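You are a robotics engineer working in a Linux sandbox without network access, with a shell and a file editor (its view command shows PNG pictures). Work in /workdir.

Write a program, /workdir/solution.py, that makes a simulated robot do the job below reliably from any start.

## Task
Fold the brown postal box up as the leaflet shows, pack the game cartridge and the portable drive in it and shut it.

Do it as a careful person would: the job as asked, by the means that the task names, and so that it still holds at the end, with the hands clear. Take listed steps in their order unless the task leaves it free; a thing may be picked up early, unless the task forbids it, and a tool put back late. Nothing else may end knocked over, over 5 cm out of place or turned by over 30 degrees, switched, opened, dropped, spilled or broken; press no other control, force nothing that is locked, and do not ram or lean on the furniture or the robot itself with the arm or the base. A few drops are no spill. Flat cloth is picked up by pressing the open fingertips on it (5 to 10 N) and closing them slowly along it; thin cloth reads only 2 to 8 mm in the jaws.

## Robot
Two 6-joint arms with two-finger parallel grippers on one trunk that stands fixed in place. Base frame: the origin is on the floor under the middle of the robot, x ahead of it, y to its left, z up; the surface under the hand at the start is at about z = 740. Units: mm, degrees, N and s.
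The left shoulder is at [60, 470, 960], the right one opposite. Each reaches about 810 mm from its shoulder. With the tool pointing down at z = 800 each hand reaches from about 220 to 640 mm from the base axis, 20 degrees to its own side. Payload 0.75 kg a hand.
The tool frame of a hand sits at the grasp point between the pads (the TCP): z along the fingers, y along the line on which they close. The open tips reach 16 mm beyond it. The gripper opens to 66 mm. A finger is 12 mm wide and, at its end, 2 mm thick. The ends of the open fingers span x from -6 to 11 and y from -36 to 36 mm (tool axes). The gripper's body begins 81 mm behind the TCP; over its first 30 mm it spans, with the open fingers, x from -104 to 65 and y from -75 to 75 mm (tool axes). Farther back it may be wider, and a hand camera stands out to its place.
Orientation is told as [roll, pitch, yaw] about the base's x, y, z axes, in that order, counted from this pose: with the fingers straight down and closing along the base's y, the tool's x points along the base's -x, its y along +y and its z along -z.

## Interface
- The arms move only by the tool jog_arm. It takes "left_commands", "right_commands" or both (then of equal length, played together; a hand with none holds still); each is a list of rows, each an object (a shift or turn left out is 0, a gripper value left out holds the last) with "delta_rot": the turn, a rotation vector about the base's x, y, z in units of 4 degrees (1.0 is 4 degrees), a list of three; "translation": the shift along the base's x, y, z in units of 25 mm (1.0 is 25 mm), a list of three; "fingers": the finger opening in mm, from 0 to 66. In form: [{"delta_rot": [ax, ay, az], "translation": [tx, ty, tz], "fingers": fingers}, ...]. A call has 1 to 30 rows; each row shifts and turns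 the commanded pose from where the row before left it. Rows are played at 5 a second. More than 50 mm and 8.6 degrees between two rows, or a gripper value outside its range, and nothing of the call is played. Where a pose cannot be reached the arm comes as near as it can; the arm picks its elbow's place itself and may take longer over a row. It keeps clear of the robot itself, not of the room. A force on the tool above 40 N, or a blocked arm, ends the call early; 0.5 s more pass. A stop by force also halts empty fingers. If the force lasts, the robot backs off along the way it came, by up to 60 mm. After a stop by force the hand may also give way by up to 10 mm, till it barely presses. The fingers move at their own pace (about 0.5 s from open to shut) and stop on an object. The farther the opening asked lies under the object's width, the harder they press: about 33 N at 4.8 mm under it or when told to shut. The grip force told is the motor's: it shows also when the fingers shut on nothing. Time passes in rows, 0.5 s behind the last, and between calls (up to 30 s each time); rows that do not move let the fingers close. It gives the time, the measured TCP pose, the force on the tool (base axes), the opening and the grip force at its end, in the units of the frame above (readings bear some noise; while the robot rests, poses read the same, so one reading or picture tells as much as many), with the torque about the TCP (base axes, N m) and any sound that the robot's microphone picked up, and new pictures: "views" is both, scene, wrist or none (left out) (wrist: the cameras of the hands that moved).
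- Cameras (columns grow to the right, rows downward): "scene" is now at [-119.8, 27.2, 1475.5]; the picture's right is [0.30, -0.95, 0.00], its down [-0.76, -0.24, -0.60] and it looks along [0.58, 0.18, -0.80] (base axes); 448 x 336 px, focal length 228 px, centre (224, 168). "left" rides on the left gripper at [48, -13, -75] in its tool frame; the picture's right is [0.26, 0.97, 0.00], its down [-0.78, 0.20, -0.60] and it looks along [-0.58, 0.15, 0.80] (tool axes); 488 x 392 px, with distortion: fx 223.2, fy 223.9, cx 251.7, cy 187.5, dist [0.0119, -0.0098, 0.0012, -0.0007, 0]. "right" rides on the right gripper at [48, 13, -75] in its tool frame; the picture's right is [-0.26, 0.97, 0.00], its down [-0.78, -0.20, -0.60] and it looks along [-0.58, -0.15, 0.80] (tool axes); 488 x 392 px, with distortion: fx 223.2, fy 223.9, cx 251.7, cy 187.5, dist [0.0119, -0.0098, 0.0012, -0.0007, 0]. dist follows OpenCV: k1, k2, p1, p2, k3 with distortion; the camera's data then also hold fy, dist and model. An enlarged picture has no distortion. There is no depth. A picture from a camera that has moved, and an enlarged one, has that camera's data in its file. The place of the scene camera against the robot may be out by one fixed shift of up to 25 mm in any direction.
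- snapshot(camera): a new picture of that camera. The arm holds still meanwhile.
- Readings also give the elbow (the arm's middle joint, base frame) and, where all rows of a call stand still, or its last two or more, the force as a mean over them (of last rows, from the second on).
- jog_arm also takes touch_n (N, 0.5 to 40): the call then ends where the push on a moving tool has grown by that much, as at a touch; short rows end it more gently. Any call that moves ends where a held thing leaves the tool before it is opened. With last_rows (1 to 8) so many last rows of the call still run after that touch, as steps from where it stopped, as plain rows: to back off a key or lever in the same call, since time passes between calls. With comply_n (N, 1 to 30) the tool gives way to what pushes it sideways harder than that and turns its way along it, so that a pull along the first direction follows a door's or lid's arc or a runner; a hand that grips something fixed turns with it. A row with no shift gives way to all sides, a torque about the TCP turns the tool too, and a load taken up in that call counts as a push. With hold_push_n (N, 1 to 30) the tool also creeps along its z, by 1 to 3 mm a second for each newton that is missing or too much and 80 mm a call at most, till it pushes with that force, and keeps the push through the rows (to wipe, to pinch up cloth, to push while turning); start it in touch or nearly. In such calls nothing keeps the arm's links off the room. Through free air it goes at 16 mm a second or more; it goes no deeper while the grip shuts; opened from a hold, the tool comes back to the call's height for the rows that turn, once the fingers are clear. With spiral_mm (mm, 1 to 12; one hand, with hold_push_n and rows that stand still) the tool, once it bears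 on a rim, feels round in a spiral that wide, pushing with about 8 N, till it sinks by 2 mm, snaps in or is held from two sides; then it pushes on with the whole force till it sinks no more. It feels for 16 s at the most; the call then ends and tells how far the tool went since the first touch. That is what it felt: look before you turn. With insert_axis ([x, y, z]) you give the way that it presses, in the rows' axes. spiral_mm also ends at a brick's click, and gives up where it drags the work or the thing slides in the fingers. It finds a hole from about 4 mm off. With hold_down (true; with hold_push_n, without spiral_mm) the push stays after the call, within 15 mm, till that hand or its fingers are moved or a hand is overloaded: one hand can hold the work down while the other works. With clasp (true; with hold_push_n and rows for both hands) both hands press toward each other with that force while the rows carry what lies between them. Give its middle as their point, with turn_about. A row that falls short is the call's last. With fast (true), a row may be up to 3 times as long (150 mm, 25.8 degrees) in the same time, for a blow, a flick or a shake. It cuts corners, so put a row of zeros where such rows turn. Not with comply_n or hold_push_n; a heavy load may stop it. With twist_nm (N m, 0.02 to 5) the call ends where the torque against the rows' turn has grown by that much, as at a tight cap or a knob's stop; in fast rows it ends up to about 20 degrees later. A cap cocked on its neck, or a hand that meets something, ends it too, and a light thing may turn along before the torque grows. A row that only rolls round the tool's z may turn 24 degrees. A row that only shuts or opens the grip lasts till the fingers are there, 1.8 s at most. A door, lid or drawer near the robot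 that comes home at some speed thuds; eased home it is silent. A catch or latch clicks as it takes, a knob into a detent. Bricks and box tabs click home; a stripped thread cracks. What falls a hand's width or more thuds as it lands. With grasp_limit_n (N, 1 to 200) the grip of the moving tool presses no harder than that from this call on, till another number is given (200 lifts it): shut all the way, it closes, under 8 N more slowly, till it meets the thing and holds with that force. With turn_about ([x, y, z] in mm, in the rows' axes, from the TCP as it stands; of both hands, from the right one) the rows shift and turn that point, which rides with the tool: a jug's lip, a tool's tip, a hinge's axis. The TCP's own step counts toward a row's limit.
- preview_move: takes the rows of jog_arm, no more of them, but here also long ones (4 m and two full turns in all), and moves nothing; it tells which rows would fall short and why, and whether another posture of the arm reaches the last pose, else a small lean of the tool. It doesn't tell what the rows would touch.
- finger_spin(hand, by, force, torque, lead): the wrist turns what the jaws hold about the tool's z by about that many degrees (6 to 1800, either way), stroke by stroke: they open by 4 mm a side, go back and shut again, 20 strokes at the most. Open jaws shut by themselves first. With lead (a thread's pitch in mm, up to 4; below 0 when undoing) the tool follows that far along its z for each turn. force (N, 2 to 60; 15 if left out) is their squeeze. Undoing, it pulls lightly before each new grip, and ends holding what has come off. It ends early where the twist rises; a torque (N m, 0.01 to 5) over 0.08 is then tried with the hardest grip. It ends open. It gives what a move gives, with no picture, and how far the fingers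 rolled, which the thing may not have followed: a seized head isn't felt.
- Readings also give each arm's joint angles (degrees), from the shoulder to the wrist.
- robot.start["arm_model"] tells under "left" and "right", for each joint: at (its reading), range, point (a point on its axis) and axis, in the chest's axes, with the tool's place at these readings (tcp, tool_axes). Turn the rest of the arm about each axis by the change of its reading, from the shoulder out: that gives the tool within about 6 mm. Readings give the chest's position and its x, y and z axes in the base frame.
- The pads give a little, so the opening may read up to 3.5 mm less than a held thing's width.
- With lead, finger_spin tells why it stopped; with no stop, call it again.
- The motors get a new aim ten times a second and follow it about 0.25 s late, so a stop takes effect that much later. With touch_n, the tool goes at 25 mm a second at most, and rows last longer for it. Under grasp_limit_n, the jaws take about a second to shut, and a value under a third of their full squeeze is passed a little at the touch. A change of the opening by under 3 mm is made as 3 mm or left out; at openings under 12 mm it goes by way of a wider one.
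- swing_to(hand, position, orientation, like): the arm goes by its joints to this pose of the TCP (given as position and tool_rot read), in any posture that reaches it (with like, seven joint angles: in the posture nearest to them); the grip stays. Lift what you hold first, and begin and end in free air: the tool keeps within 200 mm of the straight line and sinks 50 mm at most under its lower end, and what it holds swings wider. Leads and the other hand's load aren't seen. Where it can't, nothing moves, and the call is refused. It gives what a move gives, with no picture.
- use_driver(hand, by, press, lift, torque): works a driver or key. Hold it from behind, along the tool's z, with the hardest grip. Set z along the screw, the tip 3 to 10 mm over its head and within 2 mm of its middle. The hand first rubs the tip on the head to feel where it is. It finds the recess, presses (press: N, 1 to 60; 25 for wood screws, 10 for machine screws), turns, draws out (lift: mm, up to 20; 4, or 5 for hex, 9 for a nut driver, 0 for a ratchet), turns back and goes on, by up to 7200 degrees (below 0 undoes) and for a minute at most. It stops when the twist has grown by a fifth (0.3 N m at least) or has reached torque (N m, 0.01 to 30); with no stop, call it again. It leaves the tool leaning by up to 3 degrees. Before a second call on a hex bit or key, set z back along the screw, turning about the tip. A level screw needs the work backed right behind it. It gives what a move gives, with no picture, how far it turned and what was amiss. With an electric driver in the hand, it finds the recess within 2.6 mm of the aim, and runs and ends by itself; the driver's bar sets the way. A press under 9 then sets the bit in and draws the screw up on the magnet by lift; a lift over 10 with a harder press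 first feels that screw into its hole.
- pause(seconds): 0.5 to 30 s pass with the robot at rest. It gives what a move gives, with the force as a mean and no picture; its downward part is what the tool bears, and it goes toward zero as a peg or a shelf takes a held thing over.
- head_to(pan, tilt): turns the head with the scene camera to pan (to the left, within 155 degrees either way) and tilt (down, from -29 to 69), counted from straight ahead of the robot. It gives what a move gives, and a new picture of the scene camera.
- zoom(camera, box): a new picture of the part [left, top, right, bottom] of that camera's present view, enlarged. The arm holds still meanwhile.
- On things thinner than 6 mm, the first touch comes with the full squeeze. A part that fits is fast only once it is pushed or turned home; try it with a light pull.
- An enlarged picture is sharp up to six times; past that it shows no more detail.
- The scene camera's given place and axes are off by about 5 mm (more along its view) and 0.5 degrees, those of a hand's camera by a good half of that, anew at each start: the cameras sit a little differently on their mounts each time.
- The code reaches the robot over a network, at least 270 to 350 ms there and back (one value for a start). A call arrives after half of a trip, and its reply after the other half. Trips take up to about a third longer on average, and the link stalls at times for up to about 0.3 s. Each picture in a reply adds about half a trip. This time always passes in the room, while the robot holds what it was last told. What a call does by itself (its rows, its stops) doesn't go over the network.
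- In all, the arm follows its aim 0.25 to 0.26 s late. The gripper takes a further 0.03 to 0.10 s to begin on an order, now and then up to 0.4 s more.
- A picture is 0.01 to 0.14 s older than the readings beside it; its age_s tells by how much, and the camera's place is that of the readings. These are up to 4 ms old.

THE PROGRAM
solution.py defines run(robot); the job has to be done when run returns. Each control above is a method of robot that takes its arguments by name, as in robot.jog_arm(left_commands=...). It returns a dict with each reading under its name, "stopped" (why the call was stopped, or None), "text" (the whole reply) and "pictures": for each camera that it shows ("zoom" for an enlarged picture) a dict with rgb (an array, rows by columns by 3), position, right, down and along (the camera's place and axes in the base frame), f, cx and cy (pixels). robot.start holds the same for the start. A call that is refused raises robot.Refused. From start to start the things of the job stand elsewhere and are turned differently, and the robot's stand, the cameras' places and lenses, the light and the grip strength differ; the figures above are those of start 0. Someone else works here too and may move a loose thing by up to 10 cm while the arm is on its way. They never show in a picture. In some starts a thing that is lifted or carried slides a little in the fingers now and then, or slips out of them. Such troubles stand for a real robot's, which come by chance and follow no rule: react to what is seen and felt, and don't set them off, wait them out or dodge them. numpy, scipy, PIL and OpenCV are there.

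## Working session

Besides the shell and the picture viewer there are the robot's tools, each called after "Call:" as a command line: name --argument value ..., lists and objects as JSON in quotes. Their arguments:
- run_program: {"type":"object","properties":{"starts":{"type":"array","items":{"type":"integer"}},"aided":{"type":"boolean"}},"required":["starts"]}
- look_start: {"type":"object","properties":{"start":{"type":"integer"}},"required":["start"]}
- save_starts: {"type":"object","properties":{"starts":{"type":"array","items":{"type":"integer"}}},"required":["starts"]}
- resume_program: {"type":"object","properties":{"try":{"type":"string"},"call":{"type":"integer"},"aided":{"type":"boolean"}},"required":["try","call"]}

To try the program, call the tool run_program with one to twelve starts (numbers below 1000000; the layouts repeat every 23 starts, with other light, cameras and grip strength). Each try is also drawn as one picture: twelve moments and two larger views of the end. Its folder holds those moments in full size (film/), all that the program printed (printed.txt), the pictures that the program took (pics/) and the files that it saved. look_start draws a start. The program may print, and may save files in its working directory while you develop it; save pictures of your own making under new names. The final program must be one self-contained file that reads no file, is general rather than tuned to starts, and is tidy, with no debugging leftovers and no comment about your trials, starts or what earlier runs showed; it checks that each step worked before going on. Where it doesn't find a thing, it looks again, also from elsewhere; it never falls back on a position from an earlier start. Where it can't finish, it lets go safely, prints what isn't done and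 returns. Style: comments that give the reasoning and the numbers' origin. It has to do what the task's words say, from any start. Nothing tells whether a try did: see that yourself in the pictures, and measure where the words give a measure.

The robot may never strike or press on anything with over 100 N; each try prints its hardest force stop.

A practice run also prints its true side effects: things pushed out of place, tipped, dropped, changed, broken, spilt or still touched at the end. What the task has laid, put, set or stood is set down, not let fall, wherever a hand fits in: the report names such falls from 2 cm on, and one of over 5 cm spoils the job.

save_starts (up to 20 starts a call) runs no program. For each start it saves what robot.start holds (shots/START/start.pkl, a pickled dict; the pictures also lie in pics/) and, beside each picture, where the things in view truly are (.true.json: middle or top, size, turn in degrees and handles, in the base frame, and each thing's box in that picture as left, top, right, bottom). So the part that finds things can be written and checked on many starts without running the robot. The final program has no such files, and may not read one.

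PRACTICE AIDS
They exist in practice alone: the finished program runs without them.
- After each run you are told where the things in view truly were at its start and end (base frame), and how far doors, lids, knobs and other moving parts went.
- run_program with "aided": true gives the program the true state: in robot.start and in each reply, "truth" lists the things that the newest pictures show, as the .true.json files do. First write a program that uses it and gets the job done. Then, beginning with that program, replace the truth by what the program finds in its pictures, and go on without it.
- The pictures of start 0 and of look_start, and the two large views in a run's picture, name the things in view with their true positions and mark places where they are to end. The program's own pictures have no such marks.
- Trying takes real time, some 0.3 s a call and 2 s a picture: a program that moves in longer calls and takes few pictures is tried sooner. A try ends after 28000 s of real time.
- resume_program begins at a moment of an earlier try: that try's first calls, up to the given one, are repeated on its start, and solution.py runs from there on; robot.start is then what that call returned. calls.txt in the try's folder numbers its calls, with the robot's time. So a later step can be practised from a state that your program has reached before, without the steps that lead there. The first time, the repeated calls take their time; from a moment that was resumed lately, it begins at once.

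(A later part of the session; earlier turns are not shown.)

```bash
cd /workdir; echo "=== 24"; sed 's/  */ /g' runs/084_start24/log.txt | cut -c1-200 | head -60; echo "=== 48"; sed -n '/STEP fold_ears/,$p' runs/084_start48/log.txt | grep -E "EARTRY|fold_ear a|fold_ear/approach|pinch|PRINT" | sed 's/  */ /g' | cut -c1-190 | tail -42
```

```text
=== 24
[0 0s] LAYOUT 1 EAR [(19, 39, 3, 105, 7), (19, 39, 5, 105, 7), (19, 39, 5, 70, 8)]
[0 0s] STEP get_ready
[6 8s] see run/get_ready a=0.67 (329,248,-20) err(18,-3,-0.5) | off: | T (311,251,741,-19,t0) 0.1s
[8 11s] see cal/calibrate a=0.91 (313,246,-20) err(2,-5,-1.1) | off: | T (311,251,741,-19,t0) 2.5s
[14 28s] cal True [ 0. -0.1 0.5 -0.4 0.7 -0.2] [0. 0. 0.7] (array([304.4, 249.4, 741.5]), np.float64(-19.71692610408117)) (311,251,741,-19,t0) 
[14 28s] PRINT Done: find the box
[14 28s] STEP fold_sides
[19 37s] see slide_blank/approach a=0.95 (305,251,-20) err(-6,-0,-0.7) | off: | T (311,251,741,-19,t0) 0.1s
[21 41s] feel -0.6
[24 52s] see place/slide_blank a=0.84 (346,281,-56) err(-5,-0,-0.3) | off: | T (351,281,742,-56,t0) 0.9s
[26 55s] see slide_blank/approach a=0.95 (345,282,-57) err(-6,1,-0.6) | off: | T (351,281,742,-56,t0) 0.1s
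[28 60s] feel -0.5
[30 65s] see place/slide_blank a=0.90 (350,292,-62) err(-6,-0,-0.7) | off: | T (356,292,741,-61,t0) 0.9s
[35 75s] see prise/approach a=0.96 (350,292,-62) err(-6,-0,-0.6) | off: | T (356,292,741,-61,t0) 0.1s
[38 80s] feel 1.5
[45 95s] see prise/check_fold a=0.89 (356,288,-60) err(-7,-1,0.0) side-=22 | off: | T (363,289,741,-60,t0) side-=23 0.9s
[48 102s] feel 0.4
[50 107s] TEXT stopped in row 10 (left hand): the held thing left the tool; the commanded pose is now the measured one achieve/act/fold_over/follow
[55 115s] see fold_over/check_fold a=0.94 (364,286,-57) err(-8,-1,-0.4) side-=52 | off: | T (372,287,742,-57,t0) side-=48 1.7s
[58 122s] feel 0.4
[66 145s] see fold_over/check_fold a=0.39 (352,298,-57) err(-19,17,-0.7) side-=80 fe-=-12 be-=-12 | off: side-+54 be--12 fe--12 | T (371,281,742,-56,t0) side-=26 fe-=-0 be-=0 1.7s
[68 152s] feel 0.4
[70 154s] see fold_over/check_fold a=0.33 (350,293,-62) err(-18,9,-4.6) side-=80 fe-=-12 be-=-13 | off: side-+55 be--13 fe--12 | T (368,284,742,-57,t0) side-=24 fe-=-0 be-=0 1.9s
[75 163s] see check_fold/search a=0.77 (360,284,-57) err(-8,-0,-0.4) side-=88 fe-=-12 be-=-11 | off: side-+64 be--11 fe--12 | T (368,284,742,-57,t0) side-=24 fe-=-0 be-=0 3.1s
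[79 172s] see pull/approach a=0.45 (361,284,-57) err(-7,-0,-0.3) side-=89 | off: side-+64 be--11 fe--12 | T (368,284,742,-57,t0) side-=24 0.1s
[82 177s] pinch 0.00 19.10
[82 177s] PRINT Could not move the box: the fingers closed to 0.0 mm
[90 188s] see drag/search a=0.73 (360,284,-57) err(-8,-0,-0.4) | off: side-+64 be--11 fe--12 | T (368,284,742,-57,t0) 2.4s
[94 196s] see pull/approach a=0.41 (361,284,-57) err(-7,-0,-0.4) side-=89 | off: side-+64 be--11 fe--12 | T (368,284,742,-57,t0) side-=24 0.1s
[97 201s] pinch 0.00 19.10
[97 201s] PRINT Could not move the box: the fingers closed to 0.0 mm
[105 211s] see drag/search a=0.73 (360,283,-57) err(-8,-1,-0.4) | off: side-+64 be--11 fe--12 | T (368,284,742,-57,t0) 2.5s
[109 219s] see pull/approach a=0.41 (361,283,-57) err(-7,-1,-0.3) side-=89 | off: side-+65 be--11 fe--12 | T (368,284,742,-57,t0) side-=24 0.1s
[112 224s] pinch 0.00 19.10
[112 224s] PRINT Could not move the box: the fingers closed to 0.0 mm
[120 234s] see drag/search a=0.74 (360,283,-57) err(-8,-1,-0.4) | off: side-+65 be--11 fe--12 | T (368,284,742,-57,t0) 2.3s
[124 242s] see pull/approach a=0.42 (361,284,-57) err(-7,-0,-0.4) side-=89 | off: side-+65 be--11 fe--12 | T (368,284,742,-57,t0) side-=24 0.1s
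[127 247s] pinch 0.00 18.80
[127 247s] PRINT Could not move the box: the fingers closed to 0.0 mm
[135 258s] see drag/search a=0.75 (360,283,-57) err(-8,-1,-0.4) | off: side-+65 be--11 fe--12 | T (368,284,742,-57,t0) 2.1s
[139 266s] see prise/approach a=0.77 (361,283,-57) err(-7,-1,-0.4) | off: side-+65 be--11 | T (368,284,742,-57,t0) 0.1s
[142 272s] feel -0.4
[148 283s] see prise/check_fold a=0.81 (363,293,-60) err(-7,-1,-0.2) side+=3 | off: side-+64 be--11 | T (370,294,741,-60,t0) side+=3 1.0s
[153 291s] see pull/approach a=0.46 (364,293,-60) err(-6,-1,-0.1) side-=90 | off: side-+65 be--11 fe--12 | T (370,294,741,-60,t0) side-=25 0.1s
[158 297s] see approach/search a=0.72 (362,293,-60) err(-8,-1,-0.3) side-=88 | off: side-+64 be--11 fe--12 | T (370,294,741,-60,t0) side-=25 2.4s
[162 305s] see pull/approach a=0.42 (362,293,-60) err(-8,-1,-0.3) side-=89 | off: side-+64 be--11 fe--12 | T (370,294,741,-60,t0) side-=25 0.1s
[165 310s] pinch 0.00 18.50
[165 310s] PRINT Could not move the box: the fingers closed to 0.0 mm
[173 321s] see drag/search a=0.72 (362,293,-60) err(-8,-1,-0.4) | off: side-+64 be--11 fe--12 | T (370,294,741,-60,t0) 2.1s
[177 328s] see pull/approach a=0.42 (363,293,-60) err(-7,-1,-0.3) side-=89 | off: side-+64 be--11 fe--12 | T (370,294,741,-60,t0) side-=25 0.1s
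[180 334s] pinch 0.00 19.10
[180 334s] PRINT Could not move the box: the fingers closed to 0.0 mm
[188 345s] see drag/search a=0.72 (362,293,-60) err(-8,-1,-0.4) | off: side-+64 be--11 fe--12 | T (370,294,741,-60,t0) 3.1s
[192 352s] see pull/approach a=0.42 (363,293,-60) err(-7,-1,-0.2) side-=89 | off: side-+64 be--11 fe--12 | T (370,294,741,-60,t0) side-=25 0.1s
[195 357s] pinch 0.00 18.60
[195 357s] PRINT Could not move the box: the fingers closed to 0.0 mm
[203 368s] see drag/search a=0.72 (362,293,-60) err(-8,-1,-0.3) | off: side-+64 be--11 fe--12 | T (370,294,741,-60,t0) 2.6s
[207 376s] see pull/approach a=0.41 (362,293,-60) err(-8,-1,-0.3) side-=89 | off: side-+64 be--11 fe--12 | T (370,294,741,-60,t0) side-=25 0.2s
[210 381s] pinch 0.00 19.00
[210 381s] PRINT Could not move the box: the fingers closed to 0.0 mm
=== 48
[154 319s] see fold_ear/approach a=0.86 (421,310,-28) err(-1,7,-0.1) fe-=56 | off: fe++21 | T (422,303,742,-28,t0) fe-=52 0.7s
[157 325s] pinch 2.00 20.00
[162 344s] see fold_ear/fold_ear a=0.97 (419,312,-28) err(-0,7,0.1) side-=90 fe-=92 | off: fe-+4 fe++21 | T (419,305,741,-28,t0) side-=90 fe-=88 2.2s
[162 344s] EARTRY back ear- 0 (19, 39, 5, 105, 7)
[166 352s] see fold_ear/approach a=0.92 (417,314,-28) err(-2,9,0.2) be-=-30 | off: fe-+4 | T (419,305,741,-28,t0) be-=-30 0.3s
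[169 358s] pinch 2.00 19.80
[174 377s] see fold_ear/fold_ear a=0.91 (416,313,-29) err(-2,8,0.1) side-=90 be-=87 | off: be--4 fe-+4 | T (418,305,741,-29,t0) side-=89 be-=91 2.2s
[174 377s] EARTRY back ear+ 0 (19, 39, 5, 105, 7)
[178 386s] see fold_ear/approach a=0.67 (416,312,-29) err(-2,7,0.1) be+=-31 | off: be--4 fe++21 fe-+4 | T (418,305,741,-29,t0) be+=-33 0.5s
[181 391s] pinch 2.00 19.70
[186 410s] see fold_ear/fold_ear a=0.83 (465,233,26) err(0,9,-0.3) side+=90 be+=47 | off: be--4 fe++21 fe-+4 | T (465,224,742,26,t0) side+=89 be+=48 2.7s
[186 410s] EARTRY back ear+ 1 (19, 39, 5, 70, 8)
[193 425s] pinch 2.00 20.30
[201 441s] see fold_ear/approach a=0.88 (419,316,-29) err(-1,9,-0.6) be+=47 | off: be--4 fe++21 fe-+4 | T (420,307,742,-28,t0) be+=48 0.6s
[204 447s] pinch 2.00 20.20
[209 466s] see fold_ear/fold_ear a=0.87 (465,240,23) err(-1,10,-0.5) side+=91 be+=49 | off: be--4 fe++20 fe-+4 | T (466,230,742,23,t0) side+=91 be+=49 1.4s
[209 466s] EARTRY back ear+ 2 (19, 39, 5, 105, 7)
[216 480s] pinch 2.00 19.80
[224 496s] see fold_ear/approach a=0.88 (418,318,-29) err(-1,10,0.0) be+=49 | off: be--4 fe++20 fe-+4 | T (419,308,742,-29,t0) be+=49 0.3s
[227 501s] pinch 2.00 19.70
[232 520s] see fold_ear/fold_ear a=0.85 (465,241,22) err(-1,10,-0.5) side+=90 be+=49 | off: be--4 fe++19 fe-+4 | T (466,231,742,22,t0) side+=90 be+=49 2.3s
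[232 520s] EARTRY back ear+ 3 (19, 39, 5, 70, 8)
[239 534s] pinch 2.00 19.80
[247 550s] see fold_ear/approach a=0.88 (417,317,-29) err(-1,10,0.4) be+=49 | off: be--4 fe++19 fe-+4 | T (418,307,742,-29,t0) be+=49 0.3s
[250 556s] pinch 2.00 20.20
[255 575s] see fold_ear/fold_ear a=0.89 (464,239,21) err(-1,10,-0.5) side+=91 be+=49 | off: be--4 fe++18 fe-+5 | T (465,229,742,22,t0) side+=91 be+=49 1.6s
[255 575s] EARTRY back ear+ 4 (19, 39, 5, 105, 7)
[262 589s] pinch 2.00 20.40
[270 605s] see fold_ear/approach a=0.90 (418,318,-29) err(-1,10,-0.5) be+=49 | off: be--4 fe++18 fe-+5 | T (419,308,741,-28,t0) be+=49 0.3s
[273 611s] pinch 2.00 19.90
[278 629s] see fold_ear/fold_ear a=0.87 (469,238,23) err(-2,10,-0.6) side+=90 be+=49 | off: be--4 fe++17 fe-+5 | T (471,228,742,24,t0) side+=90 be+=49 1.6s
[278 629s] EARTRY back ear+ 5 (19, 39, 5, 70, 8)
[285 644s] pinch 2.00 20.10
[293 660s] see fold_ear/approach a=0.90 (418,315,-29) err(-1,10,0.2) be+=49 | off: be--4 fe++17 fe-+5 | T (419,305,742,-29,t0) be+=49 0.4s
[296 665s] pinch 2.00 19.60
[301 684s] see fold_ear/fold_ear a=0.87 (466,236,22) err(-1,10,-0.1) side+=91 be+=49 | off: be--4 fe++17 fe-+5 | T (467,226,742,22,t0) side+=91 be+=49 1.5s
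[301 684s] EARTRY back ear+ 6 (19, 39, 5, 105, 7)
[308 698s] pinch 2.00 20.30
[316 714s] see fold_ear/approach a=0.91 (418,317,-29) err(-2,10,0.1) be+=49 | off: be--4 fe++17 fe-+5 | T (420,307,742,-29,t0) be+=49 0.3s
[319 720s] pinch 2.00 19.90
[324 739s] see fold_ear/fold_ear a=0.83 (469,237,23) err(-2,10,-0.7) side+=90 be+=49 | off: be--4 fe++17 fe-+5 | T (471,227,742,24,t0) side+=90 be+=49 1.4s
[324 739s] PRINT Stopped: could not fold an ear. Not done: turn in the ears; raise the front wall; roll it over and lock its tabs; fold the wings and the flap; raise the back wall; pack the 
```

```bash
cd /workdir; for s in 31 34 42 33 36 35 26 28 32 45 48; do echo "== $s"; awk '/EARTRY/{printf "%s %s %s %s%s%s%s%s -> ",$4,$5,$6,$7,$8,$9,$10,$11} /see.*fold_ear a=/{print substr($0,index($0,"| T"),50)}' runs/084_start$s/log.txt; done; for s in 31 34 42 33 36 35 26 28 32 45 48 24; do grep -E "cal " runs/084_start$s/log.txt | cut -c1-120; done
```

```text
== 31
front ear- 0 (19,39,5,105,7) -> | T (399,378,741,2,t0) side-=89 fe-=62 1.7s
front ear- 1 (19,39,5,70,8) -> | T (419,329,742,-27,t0) side-=90 fe-=88 2.9s
back ear- 0 (19,39,5,105,7) -> | T (417,324,742,-28,t0) side-=88 be-=91 2.8s
back ear+ 0 (19,39,5,105,7) -> | T (417,326,742,-28,t0) side+=81 be+=92 1.4s
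front ear+ 0 (19,39,5,105,7) -> | T (417,324,742,-28,t0) side+=84 fe+=90 2.2s
== 34
front ear- 0 (19,39,5,105,7) -> | T (394,377,742,3,t0) side-=90 fe-=61 1.6s
front ear- 1 (19,39,5,70,8) -> | T (414,330,742,-27,t0) side-=89 fe-=88 2.8s
back ear- 0 (19,39,5,105,7) -> | T (412,329,741,-28,t0) side-=88 be-=91 1.3s
back ear+ 0 (19,39,5,105,7) -> back ear+ 0 (19,39,5,105,7) -> | T (493,237,742,44,t0) side+=88 be+=36 2.3s
back ear+ 1 (19,39,5,70,8) -> | T (501,236,742,43,t0) side+=87 be+=38 1.9s
back ear+ 2 (19,39,5,105,7) -> | T (424,321,742,-25,t0) side+=84 be+=90 1.7s
front ear+ 0 (19,39,5,105,7) -> | T (477,332,742,-55,t0) side+=88 fe+=63 1.5s
front ear+ 1 (19,39,5,70,8) -> | T (419,322,742,-27,t0) side+=87 fe+=90 1.6s
== 42
front ear- 0 (19,39,5,105,7) -> | T (390,374,742,6,t0) side-=90 fe-=57 1.6s
front ear- 1 (19,39,5,70,8) -> | T (411,319,742,-28,t0) side-=89 fe-=89 2.5s
back ear- 0 (19,39,5,105,7) -> | T (411,315,741,-29,t0) side-=90 be-=92 2.0s
back ear+ 0 (19,39,5,105,7) -> | T (410,312,742,-25,t0) side+=80 be+=90 2.2s
front ear+ 0 (19,39,5,105,7) -> | T (411,309,742,-26,t0) side+=82 fe+=91 1.5s
== 33
front ear- 0 (19,39,3,105,7) -> | T (417,318,742,-28,t0) side-=88 fe-=88 2.4s
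back ear- 0 (19,39,3,105,7) -> | T (416,319,742,-29,t0) side-=86 be-=91 2.5s
back ear+ 0 (19,39,3,105,7) -> | T (417,315,742,-26,t0) side+=85 be+=89 1.6s
front ear+ 0 (19,39,3,105,7) -> | T (417,313,742,-25,t0) side+=86 fe+=90 1.8s
== 36
front ear- 0 (19,39,3,105,7) -> | T (425,319,741,-29,t0) side-=88 fe-=89 2.1s
back ear- 0 (19,39,3,105,7) -> | T (425,320,741,-29,t0) side-=89 be-=92 2.1s
back ear+ 0 (19,39,3,105,7) -> | T (423,316,742,-25,t0) side+=83 be+=89 2.4s
front ear+ 0 (19,39,3,105,7) -> | T (422,315,742,-25,t0) side+=83 fe+=90 1.3s
== 35
front ear- 0 (19,39,5,105,7) -> | T (351,406,742,35,t0) side-=89 fe-=38 1.5s
front ear- 1 (19,39,5,70,8) -> | T (372,394,742,24,t0) side-=89 fe-=41 1.5s
front ear- 2 (19,39,5,105,7) -> | T (427,318,742,-26,t0) side-=87 fe-=88 1.9s
back ear- 0 (19,39,5,105,7) -> | T (426,317,742,-27,t0) side-=87 be-=91 2.2s
back ear+ 0 (19,39,5,105,7) -> | T (495,232,742,35,t0) side+=88 be+=44 1.6s
back ear+ 1 (19,39,5,70,8) -> | T (420,314,742,-29,t0) side+=85 be+=92 1.6s
front ear+ 0 (19,39,5,105,7) -> | T (421,311,742,-29,t0) side+=84 fe+=90 2.0s
== 26
front ear- 0 (19,39,3,105,7) -> | T (419,314,742,-29,t0) side-=90 fe-=88 2.6s
back ear- 0 (19,39,3,105,7) -> | T (416,312,742,-31,t0) side-=89 be-=90 2.7s
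back ear+ 0 (19,39,3,105,7) -> | T (418,306,742,-28,t0) side+=86 be+=89 1.5s
front ear+ 0 (19,39,3,105,7) -> | T (419,304,742,-28,t0) side+=87 fe+=90 1.1s
== 28
front ear- 0 (19,39,5,105,7) -> | T (429,318,741,-28,t0) side-=87 fe-=89 2.0s
back ear- 0 (19,39,5,105,7) -> | T (427,315,741,-30,t0) side-=85 be-=90 2.5s
back ear+ 0 (19,39,5,105,7) -> | T (511,221,742,41,t0) side+=87 be+=38 3.3s
back ear+ 1 (19,39,5,70,8) -> | T (428,311,742,-28,t0) side+=84 be+=91 1.4s
front ear+ 0 (19,39,5,105,7) -> | T (429,309,742,-29,t0) side+=84 fe+=91 1.8s
== 32
front ear- 0 (19,39,3,105,7) -> | T (424,314,742,-30,t0) side-=88 fe-=89 2.0s
back ear- 0 (19,39,3,105,7) -> | T (423,314,741,-30,t0) side-=87 be-=91 2.7s
back ear+ 0 (19,39,3,105,7) -> | T (425,310,742,-28,t0) side+=86 be+=90 1.6s
front ear+ 0 (19,39,3,105,7) -> | T (425,308,742,-28,t0) side+=86 fe+=90 2.3s
== 45
front ear- 0 (19,39,3,105,7) -> front ear- 1 (19,39,5,105,7) -> | T (421,333,741,-29,t0) side-=85 fe-=89 2.8s
back ear- 0 (19,39,3,105,7) -> back ear- 0 (19,39,3,105,7) -> | T (409,318,742,-38,t0) side-=85 be-=84 3.7s
back ear+ 0 (19,39,3,105,7) -> | T (407,312,742,-34,t0) side+=82 be+=89 2.4s
front ear+ 0 (19,39,3,105,7) -> | T (407,308,742,-34,t0) side+=83 fe+=90 2.0s
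== 48
front ear- 0 (19,39,5,105,7) -> | T (386,372,742,11,t0) side-=89 fe-=52 1.7s
front ear- 1 (19,39,5,70,8) -> | T (419,305,741,-28,t0) side-=90 fe-=88 2.2s
back ear- 0 (19,39,5,105,7) -> | T (418,305,741,-29,t0) side-=89 be-=91 2.2s
back ear+ 0 (19,39,5,105,7) -> | T (465,224,742,26,t0) side+=89 be+=48 2.7s
back ear+ 1 (19,39,5,70,8) -> | T (466,230,742,23,t0) side+=91 be+=49 1.4s
back ear+ 2 (19,39,5,105,7) -> | T (466,231,742,22,t0) side+=90 be+=49 2.3s
back ear+ 3 (19,39,5,70,8) -> | T (465,229,742,22,t0) side+=91 be+=49 1.6s
back ear+ 4 (19,39,5,105,7) -> | T (471,228,742,24,t0) side+=90 be+=49 1.6s
back ear+ 5 (19,39,5,70,8) -> | T (467,226,742,22,t0) side+=91 be+=49 1.5s
back ear+ 6 (19,39,5,105,7) -> | T (471,227,742,24,t0) side+=90 be+=49 1.4s
[14 27s] cal True [ 0.   0.3  0.1 -3.  -0.4 -0.5] [0.  0.  1.5] (array([358.2, 309.7, 741.5]), np.float64(-62.4923730180
[14 27s] cal True [ 0.  -0.   0.4 -3.7 -1.5 -1.9] [0.  0.  1.6] (array([360.7, 311.8, 741.5]), np.float64(-77.5614359921
[14 27s] cal True [ 0.   0.2 -0.1 -0.5 -0.7 -5.7] [0.  0.  0.5] (array([384.9, 302.6, 741.5]), np.float64(-111.603338191
[12 25s] cal True [ 0.   0.2  0.1 -2.1  0.1  1.8] [0.  0.  0.8] (array([329.8, 288. , 741.5]), np.float64(-74.0350961666
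[14 27s] cal True [ 0.  -0.3  0.6  0.1  1.3  3.9] [ 0.   0.  -0.8] (array([451.2, 322.2, 741.5]), np.float64(6.971797452
[14 26s] cal True [ 0.  -0.1  0.2 -0.9  0.9 -0.2] [0.  0.  0.2] (array([410.2, 339.6, 741.5]), np.float64(-90.8635382922
[14 26s] cal True [ 0.   0.   0.3  1.5 -1.2 -0.8] [0.  0.  0.4] (array([319.4, 315.9, 741.5]), np.float64(-111.498842715
[14 27s] cal True [ 0.  -0.1  0.2 -0.2  2.2 -1.3] [ 0.   0.  -0.3] (array([352.9, 369.2, 741.5]), np.float64(-35.7918420
[12 25s] cal True [ 0.  -0.2  0.9  0.7 -0.2  0.6] [0.  0.  2.1] (array([361.3, 327.5, 741.5]), np.float64(-30.4398442028
[14 27s] cal True [ 0.   0.3 -0.3 -7.1  0.2 -0.3] [0.  0.  2.8] (array([320.5, 234.5, 741.5]), np.float64(-57.6530360914
[12 24s] cal True [ 0.  -0.2  0.2  3.1  0.8  0.6] [ 0.   0.  -1.4] (array([458.6, 334.4, 741.5]), np.float64(29.26229269
[14 28s] cal True [ 0.  -0.1  0.5 -0.4  0.7 -0.2] [0.  0.  0.7] (array([304.4, 249.4, 741.5]), np.float64(-19.7169261040
```

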